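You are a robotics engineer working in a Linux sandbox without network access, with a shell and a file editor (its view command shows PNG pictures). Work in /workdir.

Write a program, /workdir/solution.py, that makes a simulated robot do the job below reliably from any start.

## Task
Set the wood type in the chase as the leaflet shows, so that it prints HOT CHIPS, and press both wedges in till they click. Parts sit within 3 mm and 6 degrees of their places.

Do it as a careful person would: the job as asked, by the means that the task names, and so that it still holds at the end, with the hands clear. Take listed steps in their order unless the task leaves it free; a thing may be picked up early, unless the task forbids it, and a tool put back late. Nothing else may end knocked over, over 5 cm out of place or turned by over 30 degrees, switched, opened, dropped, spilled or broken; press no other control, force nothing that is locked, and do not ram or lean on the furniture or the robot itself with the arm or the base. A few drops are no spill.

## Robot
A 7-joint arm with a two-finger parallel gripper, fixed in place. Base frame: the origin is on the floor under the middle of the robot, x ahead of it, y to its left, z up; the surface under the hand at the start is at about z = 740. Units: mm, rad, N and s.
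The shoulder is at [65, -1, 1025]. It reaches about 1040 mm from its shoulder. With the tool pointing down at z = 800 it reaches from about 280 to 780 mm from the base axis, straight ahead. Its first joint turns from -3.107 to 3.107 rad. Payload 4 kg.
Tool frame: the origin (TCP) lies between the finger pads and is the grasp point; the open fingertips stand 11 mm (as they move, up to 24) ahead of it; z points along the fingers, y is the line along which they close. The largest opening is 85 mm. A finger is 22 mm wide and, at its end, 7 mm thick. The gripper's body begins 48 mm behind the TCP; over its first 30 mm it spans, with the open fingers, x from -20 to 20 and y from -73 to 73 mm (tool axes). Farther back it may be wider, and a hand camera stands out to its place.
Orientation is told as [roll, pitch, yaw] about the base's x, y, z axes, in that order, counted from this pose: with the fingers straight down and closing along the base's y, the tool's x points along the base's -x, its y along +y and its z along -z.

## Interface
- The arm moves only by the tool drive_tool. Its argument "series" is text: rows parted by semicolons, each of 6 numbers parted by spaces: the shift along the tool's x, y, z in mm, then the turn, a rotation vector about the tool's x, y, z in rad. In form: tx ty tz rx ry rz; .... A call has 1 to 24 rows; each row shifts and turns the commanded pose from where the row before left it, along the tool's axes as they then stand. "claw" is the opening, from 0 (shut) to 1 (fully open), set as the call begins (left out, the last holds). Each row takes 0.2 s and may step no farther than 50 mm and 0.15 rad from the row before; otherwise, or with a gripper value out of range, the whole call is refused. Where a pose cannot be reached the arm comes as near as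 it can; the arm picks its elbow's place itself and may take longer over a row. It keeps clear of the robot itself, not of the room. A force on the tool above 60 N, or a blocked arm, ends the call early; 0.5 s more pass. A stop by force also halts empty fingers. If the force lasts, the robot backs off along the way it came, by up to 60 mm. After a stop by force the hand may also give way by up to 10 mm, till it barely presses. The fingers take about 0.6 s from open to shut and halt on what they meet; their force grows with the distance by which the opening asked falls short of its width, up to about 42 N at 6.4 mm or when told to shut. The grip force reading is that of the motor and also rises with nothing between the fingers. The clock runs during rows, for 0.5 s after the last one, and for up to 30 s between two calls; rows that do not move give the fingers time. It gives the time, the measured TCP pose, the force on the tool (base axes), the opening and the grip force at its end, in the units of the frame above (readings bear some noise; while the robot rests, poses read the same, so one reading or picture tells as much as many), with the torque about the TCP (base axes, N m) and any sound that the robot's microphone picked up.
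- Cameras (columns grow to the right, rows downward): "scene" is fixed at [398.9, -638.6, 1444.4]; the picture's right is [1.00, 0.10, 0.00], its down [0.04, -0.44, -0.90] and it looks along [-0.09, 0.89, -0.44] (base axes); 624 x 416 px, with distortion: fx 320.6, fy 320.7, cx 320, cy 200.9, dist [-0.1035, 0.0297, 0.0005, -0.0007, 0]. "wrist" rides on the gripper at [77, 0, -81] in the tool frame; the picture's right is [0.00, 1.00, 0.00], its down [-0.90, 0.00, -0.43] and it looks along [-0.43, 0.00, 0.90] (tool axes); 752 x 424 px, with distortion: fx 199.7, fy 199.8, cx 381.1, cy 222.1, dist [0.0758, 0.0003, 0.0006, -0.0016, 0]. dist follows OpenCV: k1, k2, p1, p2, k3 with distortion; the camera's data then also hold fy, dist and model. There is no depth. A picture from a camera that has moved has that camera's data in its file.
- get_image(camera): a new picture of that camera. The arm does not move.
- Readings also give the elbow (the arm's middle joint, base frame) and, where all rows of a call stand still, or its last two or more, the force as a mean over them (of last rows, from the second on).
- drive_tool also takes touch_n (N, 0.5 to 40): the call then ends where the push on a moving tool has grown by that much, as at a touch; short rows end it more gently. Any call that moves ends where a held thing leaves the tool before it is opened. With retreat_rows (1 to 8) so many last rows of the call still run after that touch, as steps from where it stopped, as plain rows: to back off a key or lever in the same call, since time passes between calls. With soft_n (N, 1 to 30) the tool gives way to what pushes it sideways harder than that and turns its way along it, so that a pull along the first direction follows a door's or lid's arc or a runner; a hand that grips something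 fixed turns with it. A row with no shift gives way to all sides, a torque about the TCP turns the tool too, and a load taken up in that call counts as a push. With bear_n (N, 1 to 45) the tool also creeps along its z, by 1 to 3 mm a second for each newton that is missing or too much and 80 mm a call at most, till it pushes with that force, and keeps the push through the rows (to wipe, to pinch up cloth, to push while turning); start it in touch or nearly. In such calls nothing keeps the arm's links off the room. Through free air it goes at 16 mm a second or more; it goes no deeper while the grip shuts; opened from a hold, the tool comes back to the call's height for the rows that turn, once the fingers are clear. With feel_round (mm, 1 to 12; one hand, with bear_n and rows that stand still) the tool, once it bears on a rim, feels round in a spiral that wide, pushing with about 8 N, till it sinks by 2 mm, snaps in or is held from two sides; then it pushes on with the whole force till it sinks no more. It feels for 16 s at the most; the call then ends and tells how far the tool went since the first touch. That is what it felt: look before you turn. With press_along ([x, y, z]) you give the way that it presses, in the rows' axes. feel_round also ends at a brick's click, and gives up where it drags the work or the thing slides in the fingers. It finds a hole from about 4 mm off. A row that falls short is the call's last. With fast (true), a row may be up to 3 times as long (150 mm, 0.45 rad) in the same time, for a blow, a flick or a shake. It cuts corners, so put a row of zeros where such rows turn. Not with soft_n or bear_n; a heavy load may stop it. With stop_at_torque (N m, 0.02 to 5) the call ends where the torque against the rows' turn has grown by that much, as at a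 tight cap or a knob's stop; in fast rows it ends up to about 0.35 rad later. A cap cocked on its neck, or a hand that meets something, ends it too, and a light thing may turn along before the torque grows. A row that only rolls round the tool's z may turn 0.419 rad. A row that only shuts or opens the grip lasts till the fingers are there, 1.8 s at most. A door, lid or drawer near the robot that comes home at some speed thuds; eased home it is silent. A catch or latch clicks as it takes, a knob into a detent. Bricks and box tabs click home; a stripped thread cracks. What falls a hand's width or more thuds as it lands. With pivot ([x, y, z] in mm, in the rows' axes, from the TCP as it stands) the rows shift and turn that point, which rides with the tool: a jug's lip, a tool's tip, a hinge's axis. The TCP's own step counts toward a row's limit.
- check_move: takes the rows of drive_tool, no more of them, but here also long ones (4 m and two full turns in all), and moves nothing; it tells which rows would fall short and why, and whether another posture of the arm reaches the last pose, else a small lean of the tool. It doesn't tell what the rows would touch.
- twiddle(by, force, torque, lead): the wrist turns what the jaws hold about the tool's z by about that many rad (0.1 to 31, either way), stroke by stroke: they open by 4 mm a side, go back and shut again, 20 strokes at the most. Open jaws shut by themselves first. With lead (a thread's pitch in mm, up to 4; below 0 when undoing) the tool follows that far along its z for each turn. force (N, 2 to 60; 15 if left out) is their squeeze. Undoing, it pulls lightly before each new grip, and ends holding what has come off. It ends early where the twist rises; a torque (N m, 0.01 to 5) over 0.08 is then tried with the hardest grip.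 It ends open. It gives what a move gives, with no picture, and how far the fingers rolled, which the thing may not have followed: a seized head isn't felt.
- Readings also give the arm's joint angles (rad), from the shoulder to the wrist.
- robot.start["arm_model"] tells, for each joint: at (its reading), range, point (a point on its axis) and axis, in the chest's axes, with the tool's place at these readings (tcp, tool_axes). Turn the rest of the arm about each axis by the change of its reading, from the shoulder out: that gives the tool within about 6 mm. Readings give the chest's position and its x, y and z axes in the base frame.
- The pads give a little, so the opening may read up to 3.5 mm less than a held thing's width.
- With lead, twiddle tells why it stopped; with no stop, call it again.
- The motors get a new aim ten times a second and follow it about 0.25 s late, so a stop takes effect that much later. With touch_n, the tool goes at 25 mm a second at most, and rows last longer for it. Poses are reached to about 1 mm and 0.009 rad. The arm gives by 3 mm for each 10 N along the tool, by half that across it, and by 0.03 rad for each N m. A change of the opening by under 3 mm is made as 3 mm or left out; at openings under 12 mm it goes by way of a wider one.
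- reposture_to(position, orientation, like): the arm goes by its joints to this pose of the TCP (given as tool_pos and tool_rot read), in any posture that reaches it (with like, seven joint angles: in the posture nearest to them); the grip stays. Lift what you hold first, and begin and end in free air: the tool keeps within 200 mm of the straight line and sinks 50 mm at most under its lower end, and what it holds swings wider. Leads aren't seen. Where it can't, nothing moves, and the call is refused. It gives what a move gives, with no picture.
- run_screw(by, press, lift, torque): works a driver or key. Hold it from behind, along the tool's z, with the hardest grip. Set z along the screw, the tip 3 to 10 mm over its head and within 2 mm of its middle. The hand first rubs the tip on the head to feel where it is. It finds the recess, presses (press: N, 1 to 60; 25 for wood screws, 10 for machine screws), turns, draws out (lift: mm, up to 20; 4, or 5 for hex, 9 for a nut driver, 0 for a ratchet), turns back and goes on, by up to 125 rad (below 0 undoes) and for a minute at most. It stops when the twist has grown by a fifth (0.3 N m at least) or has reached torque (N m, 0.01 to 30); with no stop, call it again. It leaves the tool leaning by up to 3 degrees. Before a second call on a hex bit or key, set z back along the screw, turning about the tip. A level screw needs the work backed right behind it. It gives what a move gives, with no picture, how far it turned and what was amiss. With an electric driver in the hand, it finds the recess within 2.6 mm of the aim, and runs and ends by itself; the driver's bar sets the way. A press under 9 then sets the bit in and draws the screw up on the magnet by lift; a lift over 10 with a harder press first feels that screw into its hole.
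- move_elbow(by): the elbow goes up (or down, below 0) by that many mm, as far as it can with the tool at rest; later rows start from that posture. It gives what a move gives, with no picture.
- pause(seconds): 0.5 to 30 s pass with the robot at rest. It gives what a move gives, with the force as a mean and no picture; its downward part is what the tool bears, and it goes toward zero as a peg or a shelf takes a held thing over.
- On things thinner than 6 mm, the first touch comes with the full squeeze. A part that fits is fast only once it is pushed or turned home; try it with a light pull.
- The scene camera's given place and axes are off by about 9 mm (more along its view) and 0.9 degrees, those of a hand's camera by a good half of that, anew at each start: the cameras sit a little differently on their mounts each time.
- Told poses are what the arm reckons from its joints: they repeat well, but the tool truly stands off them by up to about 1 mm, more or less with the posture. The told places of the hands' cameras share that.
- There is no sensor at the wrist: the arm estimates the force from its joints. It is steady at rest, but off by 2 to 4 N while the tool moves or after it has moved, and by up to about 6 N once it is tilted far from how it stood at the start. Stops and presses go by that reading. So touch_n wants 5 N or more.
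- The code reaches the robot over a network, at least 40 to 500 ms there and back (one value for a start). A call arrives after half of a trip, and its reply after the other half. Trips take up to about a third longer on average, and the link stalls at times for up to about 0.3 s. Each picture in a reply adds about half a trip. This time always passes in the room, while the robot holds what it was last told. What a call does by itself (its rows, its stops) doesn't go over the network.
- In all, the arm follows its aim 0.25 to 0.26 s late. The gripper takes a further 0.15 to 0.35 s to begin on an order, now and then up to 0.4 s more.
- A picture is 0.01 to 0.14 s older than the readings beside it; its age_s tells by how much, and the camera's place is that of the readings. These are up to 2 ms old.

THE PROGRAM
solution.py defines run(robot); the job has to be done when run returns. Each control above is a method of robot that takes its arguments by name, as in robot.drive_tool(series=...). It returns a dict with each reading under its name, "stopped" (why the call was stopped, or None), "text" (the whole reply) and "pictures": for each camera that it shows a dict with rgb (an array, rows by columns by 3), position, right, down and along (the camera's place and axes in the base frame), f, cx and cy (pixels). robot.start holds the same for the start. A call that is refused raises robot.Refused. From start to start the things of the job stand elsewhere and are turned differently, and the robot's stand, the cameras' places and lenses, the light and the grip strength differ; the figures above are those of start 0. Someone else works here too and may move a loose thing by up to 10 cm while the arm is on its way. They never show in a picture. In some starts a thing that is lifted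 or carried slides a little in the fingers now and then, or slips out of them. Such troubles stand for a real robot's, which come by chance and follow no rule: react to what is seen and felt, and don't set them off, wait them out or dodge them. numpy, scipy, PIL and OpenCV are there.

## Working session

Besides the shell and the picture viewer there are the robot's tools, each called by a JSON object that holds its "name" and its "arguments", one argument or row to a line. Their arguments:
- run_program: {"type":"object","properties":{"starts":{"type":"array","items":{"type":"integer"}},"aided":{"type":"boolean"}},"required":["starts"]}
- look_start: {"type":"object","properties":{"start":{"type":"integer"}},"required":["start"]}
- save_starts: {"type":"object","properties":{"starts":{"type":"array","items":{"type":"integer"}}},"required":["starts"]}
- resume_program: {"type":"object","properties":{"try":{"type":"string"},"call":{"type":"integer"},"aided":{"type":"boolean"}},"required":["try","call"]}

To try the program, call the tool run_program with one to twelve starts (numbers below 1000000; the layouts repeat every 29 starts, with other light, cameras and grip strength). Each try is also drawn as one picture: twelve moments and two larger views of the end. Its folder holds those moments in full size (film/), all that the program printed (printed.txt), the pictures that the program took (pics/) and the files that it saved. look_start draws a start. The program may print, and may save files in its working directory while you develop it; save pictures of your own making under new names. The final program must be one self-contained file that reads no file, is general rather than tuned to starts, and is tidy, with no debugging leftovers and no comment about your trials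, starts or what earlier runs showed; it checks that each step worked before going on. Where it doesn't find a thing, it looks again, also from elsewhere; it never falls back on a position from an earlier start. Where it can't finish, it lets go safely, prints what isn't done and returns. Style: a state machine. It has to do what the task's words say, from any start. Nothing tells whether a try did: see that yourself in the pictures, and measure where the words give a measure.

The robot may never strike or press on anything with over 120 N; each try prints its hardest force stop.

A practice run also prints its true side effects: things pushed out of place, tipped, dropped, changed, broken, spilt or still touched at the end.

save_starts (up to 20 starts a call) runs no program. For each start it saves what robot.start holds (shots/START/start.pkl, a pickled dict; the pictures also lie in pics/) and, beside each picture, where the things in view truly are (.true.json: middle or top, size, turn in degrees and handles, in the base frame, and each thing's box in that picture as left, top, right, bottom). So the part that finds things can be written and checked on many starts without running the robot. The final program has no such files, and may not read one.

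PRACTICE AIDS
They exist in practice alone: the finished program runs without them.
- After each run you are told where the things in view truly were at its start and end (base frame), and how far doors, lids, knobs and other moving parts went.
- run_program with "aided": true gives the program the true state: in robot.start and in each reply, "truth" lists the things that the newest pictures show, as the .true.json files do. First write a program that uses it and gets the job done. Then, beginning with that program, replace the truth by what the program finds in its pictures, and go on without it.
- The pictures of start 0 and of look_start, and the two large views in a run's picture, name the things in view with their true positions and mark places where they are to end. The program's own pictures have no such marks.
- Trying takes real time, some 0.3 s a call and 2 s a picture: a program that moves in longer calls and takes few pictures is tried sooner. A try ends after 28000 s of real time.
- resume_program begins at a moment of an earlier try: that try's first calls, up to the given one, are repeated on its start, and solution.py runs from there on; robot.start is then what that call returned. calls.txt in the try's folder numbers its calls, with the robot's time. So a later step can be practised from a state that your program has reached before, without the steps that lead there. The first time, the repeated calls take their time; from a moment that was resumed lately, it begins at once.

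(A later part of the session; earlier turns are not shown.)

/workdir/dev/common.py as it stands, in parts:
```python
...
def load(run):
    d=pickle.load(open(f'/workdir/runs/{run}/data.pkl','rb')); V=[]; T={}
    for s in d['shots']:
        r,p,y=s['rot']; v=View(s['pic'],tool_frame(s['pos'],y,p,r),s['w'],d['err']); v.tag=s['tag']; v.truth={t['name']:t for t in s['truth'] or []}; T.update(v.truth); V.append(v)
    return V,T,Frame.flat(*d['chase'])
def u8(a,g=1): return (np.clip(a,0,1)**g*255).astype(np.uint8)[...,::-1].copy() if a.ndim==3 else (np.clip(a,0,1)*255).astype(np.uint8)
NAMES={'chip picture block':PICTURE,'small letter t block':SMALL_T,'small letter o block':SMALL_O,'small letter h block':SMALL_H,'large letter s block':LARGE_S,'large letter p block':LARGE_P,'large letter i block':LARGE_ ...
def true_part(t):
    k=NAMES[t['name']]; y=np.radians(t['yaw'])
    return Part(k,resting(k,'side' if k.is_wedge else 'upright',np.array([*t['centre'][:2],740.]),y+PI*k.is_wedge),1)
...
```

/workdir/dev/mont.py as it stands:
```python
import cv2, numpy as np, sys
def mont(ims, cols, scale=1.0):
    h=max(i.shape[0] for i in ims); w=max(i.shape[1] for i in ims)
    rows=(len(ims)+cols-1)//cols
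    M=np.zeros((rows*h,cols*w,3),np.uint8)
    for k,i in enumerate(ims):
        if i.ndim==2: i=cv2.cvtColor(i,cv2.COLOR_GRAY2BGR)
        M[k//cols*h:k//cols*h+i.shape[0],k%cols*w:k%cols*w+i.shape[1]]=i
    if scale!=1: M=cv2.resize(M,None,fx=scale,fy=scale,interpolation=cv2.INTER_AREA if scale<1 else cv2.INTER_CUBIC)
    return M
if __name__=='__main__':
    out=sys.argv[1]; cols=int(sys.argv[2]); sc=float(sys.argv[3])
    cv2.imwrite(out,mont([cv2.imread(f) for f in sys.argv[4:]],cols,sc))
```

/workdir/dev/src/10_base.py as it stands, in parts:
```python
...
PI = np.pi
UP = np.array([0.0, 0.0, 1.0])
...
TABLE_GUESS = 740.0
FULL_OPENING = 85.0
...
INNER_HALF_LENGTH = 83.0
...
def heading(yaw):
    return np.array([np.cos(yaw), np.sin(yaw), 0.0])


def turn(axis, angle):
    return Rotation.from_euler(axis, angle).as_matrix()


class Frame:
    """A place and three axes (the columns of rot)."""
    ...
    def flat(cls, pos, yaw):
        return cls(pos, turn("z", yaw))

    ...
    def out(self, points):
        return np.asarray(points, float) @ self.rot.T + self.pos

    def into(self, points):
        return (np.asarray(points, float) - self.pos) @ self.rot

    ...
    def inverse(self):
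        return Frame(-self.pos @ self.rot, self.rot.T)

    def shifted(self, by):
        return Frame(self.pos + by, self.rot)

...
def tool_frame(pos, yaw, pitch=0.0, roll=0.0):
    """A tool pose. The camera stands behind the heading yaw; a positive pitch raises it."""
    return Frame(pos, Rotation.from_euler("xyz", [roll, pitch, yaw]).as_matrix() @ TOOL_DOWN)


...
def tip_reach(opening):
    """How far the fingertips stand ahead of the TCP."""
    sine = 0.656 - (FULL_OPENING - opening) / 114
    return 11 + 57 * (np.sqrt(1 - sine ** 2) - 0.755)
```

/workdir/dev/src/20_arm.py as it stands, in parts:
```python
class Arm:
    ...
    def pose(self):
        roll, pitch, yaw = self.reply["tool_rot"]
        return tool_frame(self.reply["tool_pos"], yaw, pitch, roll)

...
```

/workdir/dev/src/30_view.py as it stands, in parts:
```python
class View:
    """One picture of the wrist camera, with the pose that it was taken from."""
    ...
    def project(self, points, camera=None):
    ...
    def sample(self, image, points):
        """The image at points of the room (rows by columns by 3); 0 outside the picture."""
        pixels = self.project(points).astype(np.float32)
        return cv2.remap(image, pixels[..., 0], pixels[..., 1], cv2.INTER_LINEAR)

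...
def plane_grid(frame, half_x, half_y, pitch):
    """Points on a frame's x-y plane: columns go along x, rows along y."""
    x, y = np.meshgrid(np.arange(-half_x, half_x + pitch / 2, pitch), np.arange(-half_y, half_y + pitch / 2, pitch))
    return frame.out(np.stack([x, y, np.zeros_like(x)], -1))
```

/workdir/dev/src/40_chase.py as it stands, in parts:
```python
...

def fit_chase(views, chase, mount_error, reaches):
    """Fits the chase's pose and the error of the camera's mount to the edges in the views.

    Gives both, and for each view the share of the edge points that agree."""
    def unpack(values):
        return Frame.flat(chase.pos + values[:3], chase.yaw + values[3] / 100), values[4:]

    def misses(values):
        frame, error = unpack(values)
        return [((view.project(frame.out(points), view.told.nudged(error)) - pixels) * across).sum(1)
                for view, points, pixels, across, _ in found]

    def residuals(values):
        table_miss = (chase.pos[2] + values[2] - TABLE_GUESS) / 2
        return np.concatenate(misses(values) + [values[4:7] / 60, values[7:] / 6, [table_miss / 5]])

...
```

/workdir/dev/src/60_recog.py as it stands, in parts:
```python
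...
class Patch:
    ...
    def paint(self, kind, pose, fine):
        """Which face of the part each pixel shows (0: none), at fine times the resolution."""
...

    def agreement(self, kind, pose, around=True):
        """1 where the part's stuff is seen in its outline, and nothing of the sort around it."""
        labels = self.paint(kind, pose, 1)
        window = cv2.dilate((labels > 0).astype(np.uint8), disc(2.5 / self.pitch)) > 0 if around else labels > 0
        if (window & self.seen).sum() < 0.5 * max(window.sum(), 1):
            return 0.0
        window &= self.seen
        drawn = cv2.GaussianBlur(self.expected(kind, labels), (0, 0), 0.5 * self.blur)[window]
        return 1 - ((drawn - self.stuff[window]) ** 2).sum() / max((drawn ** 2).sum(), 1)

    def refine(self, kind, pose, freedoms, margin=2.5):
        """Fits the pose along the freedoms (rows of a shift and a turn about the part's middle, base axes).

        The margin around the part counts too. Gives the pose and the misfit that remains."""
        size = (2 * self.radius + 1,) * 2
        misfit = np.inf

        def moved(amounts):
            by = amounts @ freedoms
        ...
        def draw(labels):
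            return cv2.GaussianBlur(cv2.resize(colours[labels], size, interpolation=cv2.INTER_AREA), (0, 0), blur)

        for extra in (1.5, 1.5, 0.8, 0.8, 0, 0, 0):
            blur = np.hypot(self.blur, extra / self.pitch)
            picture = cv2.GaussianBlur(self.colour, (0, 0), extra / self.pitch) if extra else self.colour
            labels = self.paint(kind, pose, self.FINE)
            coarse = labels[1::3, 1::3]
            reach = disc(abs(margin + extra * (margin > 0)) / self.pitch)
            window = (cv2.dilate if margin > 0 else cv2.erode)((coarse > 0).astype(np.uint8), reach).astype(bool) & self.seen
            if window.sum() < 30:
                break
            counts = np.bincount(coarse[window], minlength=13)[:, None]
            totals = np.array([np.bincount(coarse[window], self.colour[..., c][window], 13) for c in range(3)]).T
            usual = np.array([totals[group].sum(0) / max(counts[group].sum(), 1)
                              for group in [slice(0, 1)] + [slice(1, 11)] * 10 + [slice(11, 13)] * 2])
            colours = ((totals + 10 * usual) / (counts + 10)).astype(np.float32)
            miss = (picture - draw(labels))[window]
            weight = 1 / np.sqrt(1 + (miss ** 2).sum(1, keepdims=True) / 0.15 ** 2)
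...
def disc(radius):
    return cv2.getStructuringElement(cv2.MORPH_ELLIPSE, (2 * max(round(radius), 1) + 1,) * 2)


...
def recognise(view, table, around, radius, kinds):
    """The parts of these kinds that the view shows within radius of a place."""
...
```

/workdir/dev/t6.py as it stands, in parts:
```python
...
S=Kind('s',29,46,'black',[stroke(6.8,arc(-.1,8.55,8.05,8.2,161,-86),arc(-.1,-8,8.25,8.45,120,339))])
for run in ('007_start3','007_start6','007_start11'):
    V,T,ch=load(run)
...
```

View /workdir/dev/m1.png

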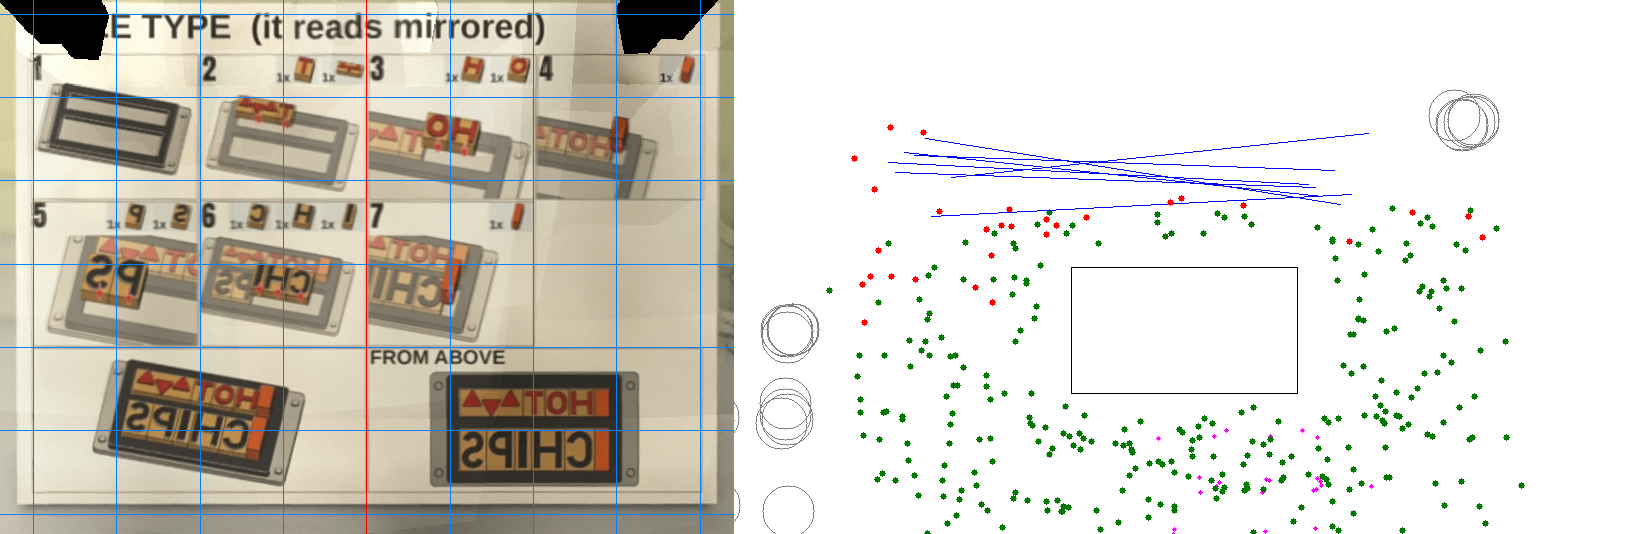

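```bash
cd /workdir/dev; cat > t9.py <<'E'
from common import *
err=pickle.load(open('../runs/007_start6/data.pkl','rb'))['err']
f=Frame.flat([504.3,645.7,740],np.radians(-47))*Frame([0,-99.66,0],turn('x',np.radians(59.77)))*Frame([100.3,50.3,0])
d=pickle.load(open(f'../runs/004_start6/leaf3.pkl','rb')); r,p,y=d['rot']; v=View(d['pic'],tool_frame(d['pos'],y,p,r),85,err)
g=plane_grid(f,64,38,.1); im=u8(cv2.remap(v.rgb,*np.moveaxis(v.project(g).astype(np.float32),-1,0),cv2.INTER_CUBIC),.7)[::-1].copy()
cv2.imwrite('m1.png',im)
E
python3 t9.py
```

```text
(no output)
```

View /workdir/dev/m1.png

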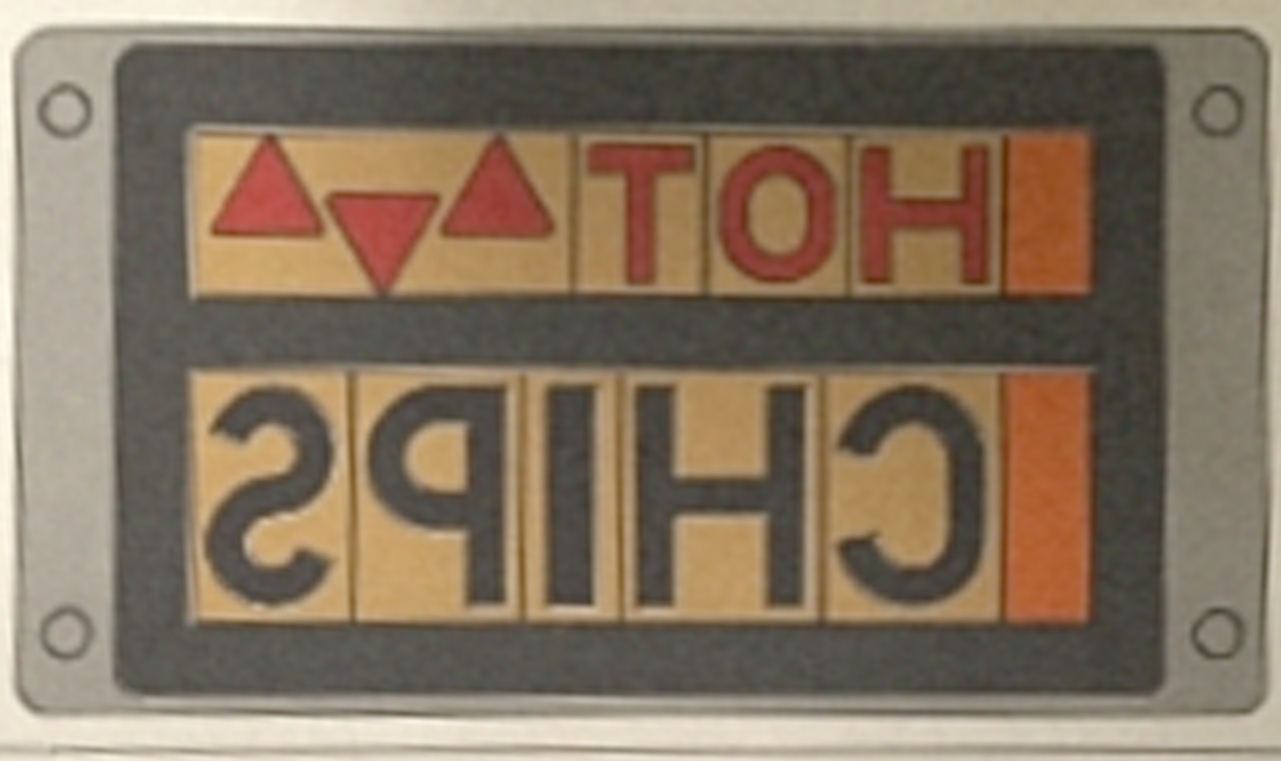

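```bash
cd /workdir/dev; cat > src/45_leaflet.py <<'E'

# The leaflet leans back on its stand. Its frame: origin in the middle of its foot, x along it, y behind it.
SHEET = Frame([0, 0, 0], turn("x", np.radians(60)))
SHEET_HALF_WIDTH, SHEET_LENGTH = 210.0, 304.0
SHEET_DARK = (((49, 19), (151, 19), (151, 82), (49, 82)), ((-154, 40), (-58, 22), (-48, 75), (-143, 90)))
SHEET_BLANK = (((-202, 12), (-172, 12), (-160, 96), (-202, 96)), ((-40, 12), (32, 12), (32, 92), (-30, 92)),
               ((169, 12), (205, 12), (205, 96), (169, 96)), ((105, 104), (205, 104), (205, 180), (105, 180)),
               ((-150, 8), (170, 8), (170, 11), (-150, 11)), ((-110, 95), (0, 88), (0, 96), (-110, 99)))


def spot_leaflet(views, chase):
    """The pose of the leaflet behind the chase, from its two dark drawings on white, and the match's score."""
    shares = np.stack(np.meshgrid(np.linspace(0, 1, 6), np.linspace(0, 1, 4)), -1).reshape(-1, 2, 1)
    u, v = shares[:, 0], shares[:, 1]
    spots = np.vstack([(a * (1 - u) + b * u) * (1 - v) + (d * (1 - u) + c * u) * v
                       for a, b, c, d in np.array(SHEET_DARK + SHEET_BLANK, float)])
    spots = SHEET.out(np.c_[spots, np.zeros(len(spots))])
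    blank = (np.arange(len(spots)) >= len(SHEET_DARK) * len(shares)).astype(np.float32)
    images = [np.dstack([cv2.GaussianBlur(view.rgb[..., 2], (0, 0), 1.5), view.clear.astype(np.float32)]) for view in views]
    best, score = np.array([0.0, 190.0, 0.0]), -1.0
    for span, step in (((200, 110, 0.42), (10, 10, 0.06)), ((12, 12, 0.08), (2, 2, 0.01))):
        xs, ys, yaws = (middle + np.arange(-half, half + pitch / 2, pitch) for middle, half, pitch in zip(best, span, step))
        shifts = np.array([[x, y, 0] for x in xs for y in ys])
        score = -1.0
        for yaw in yaws:
            points = chase.out(shifts[:, None] + spots @ turn("z", yaw).T)
            total = np.zeros(len(shifts))
            for view, image in zip(views, images):
                value, seen = np.moveaxis(view.sample(image, points), -1, 0)
                seen = seen > 0.99
                count = np.maximum(seen.sum(1, keepdims=True), 1)
                a, b = ((row - (row * seen).sum(1, keepdims=True) / count) * seen for row in (value, blank))
                total += (a * b).sum(1) / np.sqrt(((a * a).sum(1) + 0.2) * ((b * b).sum(1) + 2)) * count[:, 0]
            total /= len(views) * len(spots)
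            if total.max() > score:
                score, best = total.max(), np.array([*shifts[total.argmax(), :2], yaw])
    return chase * Frame.flat([*best[:2], 0], best[2]), score

E
cat > src/70_plan.py <<'E'

def box_points(xs, ys, zs, spacing):
    """Points on the faces of a box."""
    axes = [np.linspace(low, high, int((high - low) / spacing) + 2) for low, high in (xs, ys, zs)]
    grid = np.stack(np.meshgrid(*axes, indexing="ij"), -1)
    skin = np.ones(grid.shape[:3], bool)
    skin[1:-1, 1:-1, 1:-1] = False
    return grid[skin]


HAND_BODY = np.vstack([box_points(*box, 12) for box in (
    ((-20, 20), (-62, 62), (-95, -45)), ((-38, 38), (-38, 38), (-340, -95)), ((-55, -35), (-20, 20), (-122, -82)),
    ((62, 102), (-20, 20), (-118, -76)), ((35, 82), (-46, 46), (-168, -132)))])


def hand_points(opening, closed):
    """Points on the hand (tool frame) with the room that the fingers sweep from the opening to closed."""
    inner, tip = opening / 2, tip_reach(closed)
    finger = np.vstack([box_points((-11, 11), (closed / 2, inner + 7), (tip - 38, tip), 3.5),
                        box_points((-8, 8), (inner, inner + 14), (tip - 38, tip - 12), 6),
                        box_points((-19, 19), (inner, inner + 31), (-60, tip - 42), 10)])
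    return np.vstack([finger, finger * [1, -1, 1], HAND_BODY])


class Obstacle:
    """A box between two corners of a frame, of which the hand keeps clear by a margin."""

    def __init__(self, frame, low, high, margin=0.0):
        self.frame = frame * Frame(np.add(low, high) / 2)
        self.half, self.margin = np.subtract(high, low) / 2, margin

    def gap(self, points):
        beyond = np.abs(self.frame.into(points)) - self.half
        distance = np.linalg.norm(np.maximum(beyond, 0), axis=1) + np.minimum(beyond.max(1), 0)
        return distance.min() - self.margin


def clearance(obstacles, points):
    return min(obstacle.gap(points) for obstacle in obstacles)


class Grasp:
    """A tool pose at which the fingers close on a part."""

    SLACK = 10.0

    def __init__(self, part, yaw, pitch, tip_height):
        self.yaw, self.pitch = yaw, pitch
        corners = part.pose.out(part.kind.box)
        self.width = np.ptp(corners @ heading(yaw + PI / 2))
        self.opening = min(self.width + self.SLACK, FULL_OPENING)
        tip_height = max(tip_height, 2.5 + 11 * abs(np.sin(pitch)))
        tips = np.array([*part.middle[:2], corners[:, 2].min() + tip_height]) - heading(yaw) * 6 * np.sin(pitch)
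        self.tool = tool_frame(tips, yaw, pitch) * Frame(-UP * tip_reach(self.width))
        self.held = self.tool.inverse() * part.pose
        self.hand = hand_points(self.opening, self.width)
        self.above = self.tool.shifted(UP * 40)


def level_yaws(pose):
    """The four tool yaws at which the fingers close square on a part that rests on a face."""
    axis = pose.rot[:, np.abs(pose.rot[2]).argmin()]
    return np.arctan2(axis[1], axis[0]) + np.arange(4) * PI / 2


def place_of(kind):
    """The channel of a part, and its place along it."""
    channel, line = next(entry for entry in LINES if kind in entry[1])
    widths = [member.width for member in line]
    gap = (2 * INNER_HALF_LENGTH - sum(widths)) / (len(line) + 1)
    index = line.index(kind)
    return channel, -INNER_HALF_LENGTH + sum(widths[:index]) + gap * (index + 1) + kind.width / 2

E
python3 - <<'E'
s=open('src/60_recog.py').read()
s=s.replace('''    def agreement(self, kind, pose, around=True):
        """1 where the part's stuff is seen in its outline, and nothing of the sort around it."""
        labels = self.paint(kind, pose, 1)
        window = cv2.dilate((labels > 0).astype(np.uint8), disc(2.5 / self.pitch)) > 0 if around else labels > 0
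''','''    def window(self, labels, margin, top_only):
        """The part's pixels, or those of its top, grown by a margin (mm, shrunk if negative)."""
        inside = np.isin(labels, (1, self.GLYPH, self.GLYPH_SIDE)) if top_only else labels > 0
        return (cv2.dilate if margin > 0 else cv2.erode)(inside.astype(np.uint8), disc(abs(margin) / self.pitch)) > 0

    def agreement(self, kind, pose, margin=2.5, top_only=False):
        """1 where the part's stuff is seen in its outline, and nothing of the sort in the margin."""
        labels = self.paint(kind, pose, self.FINE)[1::3, 1::3]
        window = self.window(labels, margin, top_only)
''')
s=s.replace("def refine(self, kind, pose, freedoms, margin=2.5):","def refine(self, kind, pose, freedoms, margin=2.5, top_only=False):")
s=s.replace('''            reach = disc(abs(margin + extra * (margin > 0)) / self.pitch)
            window = (cv2.dilate if margin > 0 else cv2.erode)((coarse > 0).astype(np.uint8), reach).astype(bool) & self.seen
''','''            window = self.window(coarse, margin + extra * (margin > 0), top_only) & self.seen
''')
open('src/60_recog.py','w').write(s)
s=open('src/40_chase.py').read()
s=s.replace("def fit_chase(views, chase, mount_error, reaches):","def fit_chase(views, chase, mount_error, reaches, height_doubt):")
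s=s.replace('''        table_miss = (chase.pos[2] + values[2] - TABLE_GUESS) / 2
        return np.concatenate(misses(values) + [values[4:7] / 60, values[7:] / 6, [table_miss / 5]])''','''        return np.concatenate(misses(values) + [values[4:7] / 60, values[7:] / 6, values[2:3] / 10])''')
s=s.replace("return Frame.flat(chase.pos + values[:3], chase.yaw + values[3] / 100), values[4:]","return Frame.flat(chase.pos + values[:3] * [1, 1, height_doubt], chase.yaw + values[3] / 100), values[4:]")
open('src/40_chase.py','w').write(s)
E
cat > t10.py <<'E'
from common import *
for run in ('007_start3','007_start6','007_start11'):
    V,T,ch=load(run); t=time.time()
    L,sc=spot_leaflet([V[0],V[1]],ch); tt=T['title type leaflet']
    print(round(sc,2),Frame.flat(tt['centre'],np.radians(tt['yaw'])).into(L.pos).round(1),round(np.degrees(L.yaw)-tt['yaw'],1),round(time.time()-t,1))
    for v in V:
        if v.tag=='survey':
            t=time.time(); P=recognise(v,740,v.camera.pos+heading(ch.yaw-PI/2)*40,230,KINDS); out=[]
            for p in sorted(P,key=lambda p:-p.score):
                tp=true_part([x for n,x in T.items() if NAMES.get(n) is p.kind][0]); e=np.linalg.norm(p.middle-tp.middle)
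                if p.score>.5: out.append(f"{p.kind.name.replace(' ','')[:6]}:{p.score:.2f}"+('' if e<5 and p.rest==tp.rest else '!'))
            print(round(time.time()-t,1),' '.join(out))
E
python3 t10.py
```

```text
0.32 [   2.6  -75.  -133.1] 8.7 0.7
3.6 longwe:0.98 shortw:0.98 shortw:0.93! largeS:0.83 longwe:0.82! largeI:0.82 shortw:0.79! pictur:0.75 largeC:0.71 largeS:0.50!
4.1 longwe:0.99 shortw:0.97 shortw:0.87! largeP:0.87 largeH:0.86 largeS:0.85 shortw:0.82! smallO:0.77 largeC:0.74! smallH:0.73 largeC:0.56! smallT:0.56!
3.5 largeP:0.84 largeH:0.83 largeP:0.58! smallH:0.57 largeH:0.56! smallO:0.54 largeI:0.52! largeP:0.51! largeI:0.51!
2.9 longwe:0.98 largeS:0.87 largeC:0.85 shortw:0.85! largeI:0.83 longwe:0.83! largeP:0.70! smallT:0.66 largeS:0.59!
1.5 largeC:0.91 largeS:0.71! smallT:0.69 largeI:0.57!
0.35 [  -0.   -99.3 -134.2] -0.3 0.5
5.2 longwe:0.94 longwe:0.80! largeI:0.79 largeI:0.78! largeP:0.78 shortw:0.78! largeC:0.78! shortw:0.77! pictur:0.77 largeH:0.71 smallT:0.70 smallH:0.69 largeP:0.58! largeC:0.50!
5.3 longwe:0.99 shortw:0.91 largeH:0.88 largeP:0.86 longwe:0.84! pictur:0.80 shortw:0.79! shortw:0.77! shortw:0.76! smallO:0.73 largeP:0.64! smallH:0.61
3.5 shortw:0.98 largeH:0.82 shortw:0.77! smallH:0.70 largeP:0.59! smallO:0.58 smallT:0.57! largeI:0.56! largeI:0.54!
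3.8 longwe:0.98 largeS:0.90 largeI:0.83 largeC:0.80 shortw:0.78! pictur:0.78 longwe:0.78! shortw:0.77! largeC:0.74! smallT:0.74 largeP:0.69! largeS:0.65! largeP:0.56! smallT:0.54!
1.0 largeS:0.85 smallT:0.77 largeC:0.56!
0.36 [  -3.   -98.5 -133. ] 0.2 0.5
4.2 longwe:0.98 largeP:0.83 largeI:0.83 largeH:0.78 shortw:0.73! smallH:0.73 largeS:0.70! largeP:0.68! largeP:0.68! largeC:0.62! largeC:0.61! largeP:0.60 largeI:0.58! largeH:0.54! largeH:0.52! smallT:0.51! smallO:0.50
3.7 largeH:0.89 largeH:0.89 largeP:0.77 shortw:0.76! largeC:0.70! largeI:0.69! smallO:0.60 longwe:0.56!
2.9 shortw:0.92 shortw:0.78! largeH:0.73 smallH:0.70 largeP:0.69! largeI:0.68! largeI:0.63! largeP:0.62! largeS:0.58! largeP:0.58! largeS:0.57! largeC:0.57! largeC:0.53!
5.0 longwe:0.96 largeI:0.84 longwe:0.83! largeC:0.80 shortw:0.78! largeS:0.77 pictur:0.72 largeS:0.65! smallO:0.62 smallT:0.60 largeP:0.60!
3.4 longwe:0.98 largeS:0.93 smallT:0.83 largeC:0.81 shortw:0.78! shortw:0.77! pictur:0.73 largeI:0.64! largeS:0.61! largeC:0.52! largeS:0.51!
```

```bash
cd /workdir; ls; ls dev dev/src runs; wc -l dev/src/*.py; cat dev/src/10_base.py dev/src/20_arm.py
```

```text
dev
pics
runs
shots
solution.py
start0
dev:
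cam.py
common.py
fitch.py
hook_collect.py
lib0.py
m1.png
m2.png
mont.py
src
t1.py
t10.py
t2.py
t3.py
t4.py
t5.py
t6.py
t7.py
t8.py
t9.py
tab.py

dev/src:
10_base.py
20_arm.py
30_view.py
40_chase.py
45_leaflet.py
50_shapes.py
60_recog.py
70_plan.py
90_main.py

runs:
002_start1
004_start6
005_start6
006_start6
007_start11
007_start3
007_start6
   90 dev/src/10_base.py
   94 dev/src/20_arm.py
   72 dev/src/30_view.py
   77 dev/src/40_chase.py
   38 dev/src/45_leaflet.py
   86 dev/src/50_shapes.py
  221 dev/src/60_recog.py
   73 dev/src/70_plan.py
   44 dev/src/90_main.py
  795 total
"""Sets the wood type HOT CHIPS in the chase and locks both lines with their wedges."""
import cv2
import numpy as np
from scipy.ndimage import map_coordinates
from scipy.optimize import least_squares
from scipy.spatial.transform import Rotation

PI = np.pi
UP = np.array([0.0, 0.0, 1.0])
TOOL_DOWN = np.diag([-1.0, 1.0, -1.0])
TABLE_GUESS = 740.0
FULL_OPENING = 85.0

# The chase. Its frame: origin on the table under the middle of the channels,
# x along them to the right, y towards the narrow channel.
FLOOR, RIM = 8.0, 20.0
INNER_HALF_LENGTH = 83.0
OUTER_HALF = (97.0, 59.7)
PLATE_HALF = (113.0, 63.0)
NARROW, WIDE = (14.6, 45.6), (-45.6, 1.4)


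class Trouble(Exception):
    """A step did not work."""


def wrap(angle):
    return (angle + PI) % (2 * PI) - PI


def heading(yaw):
    return np.array([np.cos(yaw), np.sin(yaw), 0.0])


def turn(axis, angle):
    return Rotation.from_euler(axis, angle).as_matrix()


class Frame:
    """A place and three axes (the columns of rot)."""

    def __init__(self, pos, rot=None):
        self.pos = np.array(pos, float)
        self.rot = np.eye(3) if rot is None else np.array(rot, float)

    @classmethod
    def flat(cls, pos, yaw):
        return cls(pos, turn("z", yaw))

    @property
    def yaw(self):
        return np.arctan2(self.rot[1, 0], self.rot[0, 0])

    def out(self, points):
        return np.asarray(points, float) @ self.rot.T + self.pos

    def into(self, points):
        return (np.asarray(points, float) - self.pos) @ self.rot

    def __mul__(self, other):
        return Frame(self.out(other.pos), self.rot @ other.rot)

    def inverse(self):
        return Frame(-self.pos @ self.rot, self.rot.T)

    def shifted(self, by):
        return Frame(self.pos + by, self.rot)

    def nudged(self, by):
        """Moved by a shift (mm) and a turn (hundredths of a rad) along its own axes."""
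        return self * Frame(by[:3], Rotation.from_rotvec(np.asarray(by[3:6]) / 100).as_matrix())

    def angle_to(self, other):
        return Rotation.from_matrix(self.rot.T @ other.rot).magnitude()


def tool_frame(pos, yaw, pitch=0.0, roll=0.0):
    """A tool pose. The camera stands behind the heading yaw; a positive pitch raises it."""
    return Frame(pos, Rotation.from_euler("xyz", [roll, pitch, yaw]).as_matrix() @ TOOL_DOWN)


def tool_angles(frame):
    return Rotation.from_matrix(frame.rot @ TOOL_DOWN).as_euler("xyz")


def tip_reach(opening):
    """How far the fingertips stand ahead of the TCP."""
    sine = 0.656 - (FULL_OPENING - opening) / 114
    return 11 + 57 * (np.sqrt(1 - sine ** 2) - 0.755)


class Arm:
    """Drives the tool to poses given in the base frame."""

    WRIST_LIMIT = 2.93

    def __init__(self, robot):
        self.robot = robot
        self.reply = robot.start
        self.aim = self.pose
        self.arrivals = 1
        self.shoulder = np.array(robot.start["arm_model"]["point"][0]) + robot.start["chest position"]

    @property
    def pose(self):
        roll, pitch, yaw = self.reply["tool_rot"]
        return tool_frame(self.reply["tool_pos"], yaw, pitch, roll)

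    @property
    def opening(self):
        return self.reply["grip_width"]

    @property
    def force(self):
        return np.array(self.reply["force"])

    def bearing(self, pos):
        return np.arctan2(pos[1] - self.shoulder[1], pos[0] - self.shoulder[0])

    def wrist_angle(self, frame):
        """About where the last joint stands at a pose."""
        wrist = frame.out([0, 0, -310])
        return wrap(PI + tool_angles(frame)[2] - self.bearing(wrist))

    def path(self, start, goal, step, swing=0.14):
        """Poses from start to goal, turning the way round that the last joint allows."""
        first, last = tool_angles(start), tool_angles(goal)
        change = wrap(last - first)
        if abs(change[2]) > 0.1 or np.linalg.norm(goal.pos - start.pos) > 50:
            now = self.reply["joint angles"][6] if start is self.aim else self.wrist_angle(start)
            wanted = self.wrist_angle(goal) - now + wrap(self.bearing(goal.pos) - self.bearing(start.pos))
            change[2] += 2 * PI * np.round((wanted - change[2]) / (2 * PI))
        count = int(np.ceil(max(np.linalg.norm(goal.pos - start.pos) / step, np.abs(change).sum() / swing, 1)))
        poses = []
        for share in np.arange(1, count + 1) / count:
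            roll, pitch, yaw = first + change * share
            poses.append(tool_frame(start.pos + (goal.pos - start.pos) * share, yaw, pitch, roll))
        return poses

    def drive(self, poses, **options):
        """Runs through the poses, one a row. Tells whether it got to the end."""
        for first in range(0, len(poses), 24):
            rows = []
            for pose in poses[first:first + 24]:
                step = self.aim.inverse() * pose
                row = np.r_[step.pos, Rotation.from_matrix(step.rot).as_rotvec()]
                rows.append(" ".join(f"{value:.5f}" for value in row))
                self.aim = pose
            self.reply = self.robot.drive_tool(series="; ".join(rows), **options)
            if self.reply["stopped"]:
                self.aim, self.arrivals = self.pose, 0
                return False
        return True

    def move(self, *goals, step=40.0, **options):
        """Goes through the goals in straight lines. Tells whether nothing stopped it."""
        poses = []
        for goal in goals:
            poses += self.path(poses[-1] if poses else self.aim, goal, step)
        return self.drive(poses, **options)

    def travel(self, *goals, step=40.0, **options):
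        """A move through free air, which has to arrive."""
        if not self.move(*goals, step=step, **options):
            raise Trouble(f"the arm was stopped on its way ({self.reply['stopped']})")
        for _ in range(2):
            pose = self.pose
            far = np.linalg.norm(pose.pos - self.aim.pos) > 2 or pose.angle_to(self.aim) > 0.02
            if far and self.arrivals and self.drive([self.aim] * 2):
                pose = self.pose
                far = np.linalg.norm(pose.pos - self.aim.pos) > 2 or pose.angle_to(self.aim) > 0.02
            # Rows count from the commanded pose, which a stop resets: the readings tell it anew.
            self.arrivals = 1 if far else min(self.arrivals + 1, 6)
            miss = self.aim.inverse() * pose
            self.aim = self.aim.nudged(np.r_[miss.pos, 100 * Rotation.from_matrix(miss.rot).as_rotvec()] / self.arrivals)
            if not far:
                return
            if np.linalg.norm(pose.pos - goals[-1].pos) > 25 or not self.move(goals[-1], step=step):
                break
        raise Trouble("the arm does not reach its pose")

    def set_opening(self, width):
        self.drive([self.aim], claw=float(np.clip(width / FULL_OPENING, 0, 1)))
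```

```bash
cd /workdir; cat dev/src/30_view.py dev/src/40_chase.py dev/src/45_leaflet.py
```

```text
class View:
    """One picture of the wrist camera, with the pose that it was taken from."""

    def __init__(self, picture, tool, opening, mount_error):
        self.rgb = np.asarray(picture["rgb"], np.float32) / 255
        self.grey = cv2.GaussianBlur(self.rgb.mean(2), (0, 0), 0.5)
        axes = np.array([picture["right"], picture["down"], picture["along"]], float).T
        self.told = Frame(picture["position"], Rotation.from_matrix(axes).as_matrix())
        self.camera = self.told.nudged(mount_error)
        self.focal = np.array([picture["f"], picture.get("fy", picture["f"])])
        self.centre = np.array([picture["cx"], picture["cy"]])
        self.dist = np.array(picture.get("dist", np.zeros(5)), float)
        self.tool, self.opening = tool, opening
        self.clear = self.unhidden()
        colour_maps(self)

    def project(self, points, camera=None):
        local = (camera or self.camera).into(points)
        depth = np.maximum(local[..., 2], 1e-3)
        x, y = np.clip(local[..., 0] / depth, -3, 3), np.clip(local[..., 1] / depth, -3, 3)
        k1, k2, p1, p2, k3 = self.dist
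        r2 = x * x + y * y
        gain = 1 + r2 * (k1 + r2 * (k2 + r2 * k3))
        bent = [x * gain + 2 * p1 * x * y + p2 * (r2 + 2 * x * x), y * gain + p1 * (r2 + 2 * y * y) + 2 * p2 * x * y]
        return np.stack(bent, -1) * self.focal + self.centre

    def unhidden(self):
        """1 where the hand does not hide the room."""
        mask = np.ones(self.grey.shape, np.uint8)
        tip, inner = tip_reach(self.opening), self.opening / 2
        for side in (-1, 1):
            for half_x, (near, far), (low, high) in ((12, (inner - 1, inner + 9), (tip - 38, tip + 1)),
                                                     (13, (inner, inner + 16), (tip - 38, tip - 10)),
                                                     (20, (min(inner, 10), 75), (-60, tip - 40))):
                corners = [[x, side * y, z] for x in (-half_x, half_x) for y in (near, far) for z in (low, high)]
                outline = cv2.convexHull(self.project(self.tool.out(corners)).round().astype(np.int32))
                cv2.fillConvexPoly(mask, outline, 0)
        return mask

    def sample(self, image, points):
        """The image at points of the room (rows by columns by 3); 0 outside the picture."""
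        pixels = self.project(points).astype(np.float32)
        return cv2.remap(image, pixels[..., 0], pixels[..., 1], cv2.INTER_LINEAR)

    def find_edges(self, image, points, tangents, normals, reach):
        """Looks up to reach pixels across each model edge for the steepest rise along its normal.

        Gives the pixels found, the directions across, and the size of each rise (0: none)."""
        pixels = self.project(points)
        along = self.project(points + 0.5 * tangents) - pixels
        along /= np.linalg.norm(along, axis=1, keepdims=True) + 1e-9
        across = np.c_[-along[:, 1], along[:, 0]]
        across *= np.sign(((self.project(points + 0.5 * normals) - pixels) * across).sum(1))[:, None]
        steps = np.arange(-reach - 1, reach + 1.01, 0.25)
        grid = (pixels[:, None, None] + steps[:, None, None] * across[:, None, None]
                + np.arange(-1.5, 2)[:, None] * along[:, None, None])
        where = [grid[..., 1], grid[..., 0]]
        profile = map_coordinates(image, where, order=1).mean(2)
        seen = map_coordinates(self.clear, where, order=0).all((1, 2))
        rise = profile[:, 8:] - profile[:, :-8]
        best, peak = rise.argmax(1), rise.max(1)
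        weight = np.clip(rise - 0.6 * peak[:, None], 0, None) * (abs(np.arange(rise.shape[1]) - best[:, None]) < 8)
        offset = weight @ steps[4:-4] / (weight.sum(1) + 1e-9)
        return pixels + across * offset[:, None], across, peak * seen * (best > 0) * (best < rise.shape[1] - 1)


def plane_grid(frame, half_x, half_y, pitch):
    """Points on a frame's x-y plane: columns go along x, rows along y."""
    x, y = np.meshgrid(np.arange(-half_x, half_x + pitch / 2, pitch), np.arange(-half_y, half_y + pitch / 2, pitch))
    return frame.out(np.stack([x, y, np.zeros_like(x)], -1))


def spot_chase(view, table):
    """The best match of the dark frame in a picture: its score and pose."""
    pitch, half = 3.0, 126.0
    below = Frame([*view.camera.pos[:2], table + RIM])
    grid = plane_grid(below, 540, 540, pitch)
    seen = (view.sample(view.clear.astype(np.float32), grid) > 0.99).astype(np.float32)
    image = np.log(view.sample(view.grey, grid) + 0.05) * seen
    best = (-1.0, None)
    for yaw in np.radians(np.arange(0, 360, 4)):
        x, y, _ = np.moveaxis(Frame.flat([0, 0, 0], yaw).into(plane_grid(Frame([0, 0, 0]), half, half, pitch)), -1, 0)
        channel = (abs(x) < INNER_HALF_LENGTH - 3) & np.any([(y > a + 1) & (y < b - 1) for a, b in (NARROW, WIDE)], 0)
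        dark = ((abs(x) < OUTER_HALF[0]) & (abs(y) < OUTER_HALF[1]) & ~channel).astype(np.float32)
        window = ((abs(x) < OUTER_HALF[0] + 10) & (abs(y) < OUTER_HALF[1] + 10)).astype(np.float32)
        count, total, squares, dark_count, dark_total = (
            cv2.matchTemplate(a, b, cv2.TM_CCORR)
            for a, b in ((seen, window), (image, window), (image ** 2, window), (seen, dark), (image, dark)))
        enough = count > 0.7 * window.sum()
        count = np.maximum(count, 1)
        spread = np.maximum(squares - total ** 2 / count, 0.02 * count) * np.maximum(dark_count - dark_count ** 2 / count, 1)
        score = enough * (dark_count * total / count - dark_total) / np.sqrt(spread)
        row, column = np.unravel_index(score.argmax(), score.shape)
        if score[row, column] > best[0]:
            middle = grid[row + window.shape[0] // 2, column + window.shape[1] // 2]
            best = (score[row, column], Frame.flat([*middle[:2], table], yaw))
    return best


def chase_edges(eye):
    """Points, tangents and normals of the chase's dark-to-bright edges seen from eye (chase frame)."""
    inner, (outer_x, outer_y) = INNER_HALF_LENGTH, OUTER_HALF
    sides = [((-outer_x, s * outer_y), (outer_x, s * outer_y), (0, s)) for s in (-1, 1)]
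    sides += [((s * outer_x, -outer_y), (s * outer_x, outer_y), (s, 0)) for s in (-1, 1)]
    for low, high in (NARROW, WIDE):
        sides += [((-inner, low), (inner, low), (0, 1)), ((-inner, high), (inner, high), (0, -1)),
                  ((-inner, low), (-inner, high), (1, 0)), ((inner, low), (inner, high), (-1, 0))]
    rows = []
    for start, end, normal in np.array(sides, float):
        height = FLOOR if (eye[:2] - start) @ normal > 0 else RIM
        for share in np.linspace(0.12, 0.88, 20 if normal[1] else 8):
            rows.append([[*(start + (end - start) * share), height], [normal[1], -normal[0], 0], [*normal, 0]])
    return np.moveaxis(np.array(rows), 1, 0)


def fit_chase(views, chase, mount_error, reaches, height_doubt):
    """Fits the chase's pose and the error of the camera's mount to the edges in the views.

    Gives both, and for each view the share of the edge points that agree."""
    def unpack(values):
        return Frame.flat(chase.pos + values[:3] * [1, 1, height_doubt], chase.yaw + values[3] / 100), values[4:]

    def misses(values):
        frame, error = unpack(values)
        return [((view.project(frame.out(points), view.told.nudged(error)) - pixels) * across).sum(1)
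                for view, points, pixels, across, _ in found]

    def residuals(values):
        return np.concatenate(misses(values) + [values[4:7] / 60, values[7:] / 6, values[2:3] / 10])

    values = np.r_[np.zeros(4), mount_error]
    for reach in reaches:
        frame, error = unpack(values)
        found = []
        for view in views:
            view.camera = view.told.nudged(error)
            view.clear = view.unhidden()
            points, tangents, normals = chase_edges(frame.into(view.camera.pos))
            pixels, across, rise = view.find_edges(view.grey, frame.out(points), tangents @ frame.rot.T,
                                                   normals @ frame.rot.T, reach)
            good = rise > 0.05
            found.append((view, points[good], pixels[good], across[good], len(points)))
        values = least_squares(residuals, values, loss="cauchy", f_scale=reach / 5).x
    frame, error = unpack(values)
    for view in views:
        view.camera = view.told.nudged(error)
    return frame, error, [(abs(miss) < 1).sum() / entry[4] for miss, entry in zip(misses(values), found)]


# The leaflet leans back on its stand. Its frame: origin in the middle of its foot, x along it, y behind it.
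SHEET = Frame([0, 0, 0], turn("x", np.radians(60)))
SHEET_HALF_WIDTH, SHEET_LENGTH = 210.0, 304.0
SHEET_DARK = (((49, 19), (151, 19), (151, 82), (49, 82)), ((-154, 40), (-58, 22), (-48, 75), (-143, 90)))
SHEET_BLANK = (((-202, 12), (-172, 12), (-160, 96), (-202, 96)), ((-40, 12), (32, 12), (32, 92), (-30, 92)),
               ((169, 12), (205, 12), (205, 96), (169, 96)), ((105, 104), (205, 104), (205, 180), (105, 180)),
               ((-150, 8), (170, 8), (170, 11), (-150, 11)), ((-110, 95), (0, 88), (0, 96), (-110, 99)))


def spot_leaflet(views, chase):
    """The pose of the leaflet behind the chase, from its two dark drawings on white, and the match's score."""
    shares = np.stack(np.meshgrid(np.linspace(0, 1, 6), np.linspace(0, 1, 4)), -1).reshape(-1, 2, 1)
    u, v = shares[:, 0], shares[:, 1]
    spots = np.vstack([(a * (1 - u) + b * u) * (1 - v) + (d * (1 - u) + c * u) * v
                       for a, b, c, d in np.array(SHEET_DARK + SHEET_BLANK, float)])
    spots = SHEET.out(np.c_[spots, np.zeros(len(spots))])
    blank = (np.arange(len(spots)) >= len(SHEET_DARK) * len(shares)).astype(np.float32)
    images = [np.dstack([cv2.GaussianBlur(view.rgb[..., 2], (0, 0), 1.5), view.clear.astype(np.float32)]) for view in views]
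    best, score = np.array([0.0, 190.0, 0.0]), -1.0
    for span, step in (((200, 110, 0.42), (10, 10, 0.06)), ((12, 12, 0.08), (2, 2, 0.01))):
        xs, ys, yaws = (middle + np.arange(-half, half + pitch / 2, pitch) for middle, half, pitch in zip(best, span, step))
        shifts = np.array([[x, y, 0] for x in xs for y in ys])
        score = -1.0
        for yaw in yaws:
            points = chase.out(shifts[:, None] + spots @ turn("z", yaw).T)
            total = np.zeros(len(shifts))
            for view, image in zip(views, images):
                value, seen = np.moveaxis(view.sample(image, points), -1, 0)
                seen = seen > 0.99
                count = np.maximum(seen.sum(1, keepdims=True), 1)
                a, b = ((row - (row * seen).sum(1, keepdims=True) / count) * seen for row in (value, blank))
                total += (a * b).sum(1) / np.sqrt(((a * a).sum(1) + 0.2) * ((b * b).sum(1) + 2)) * count[:, 0]
            total /= len(views) * len(spots)
            if total.max() > score:
                score, best = total.max(), np.array([*shifts[total.argmax(), :2], yaw])
    return chase * Frame.flat([*best[:2], 0], best[2]), score
```

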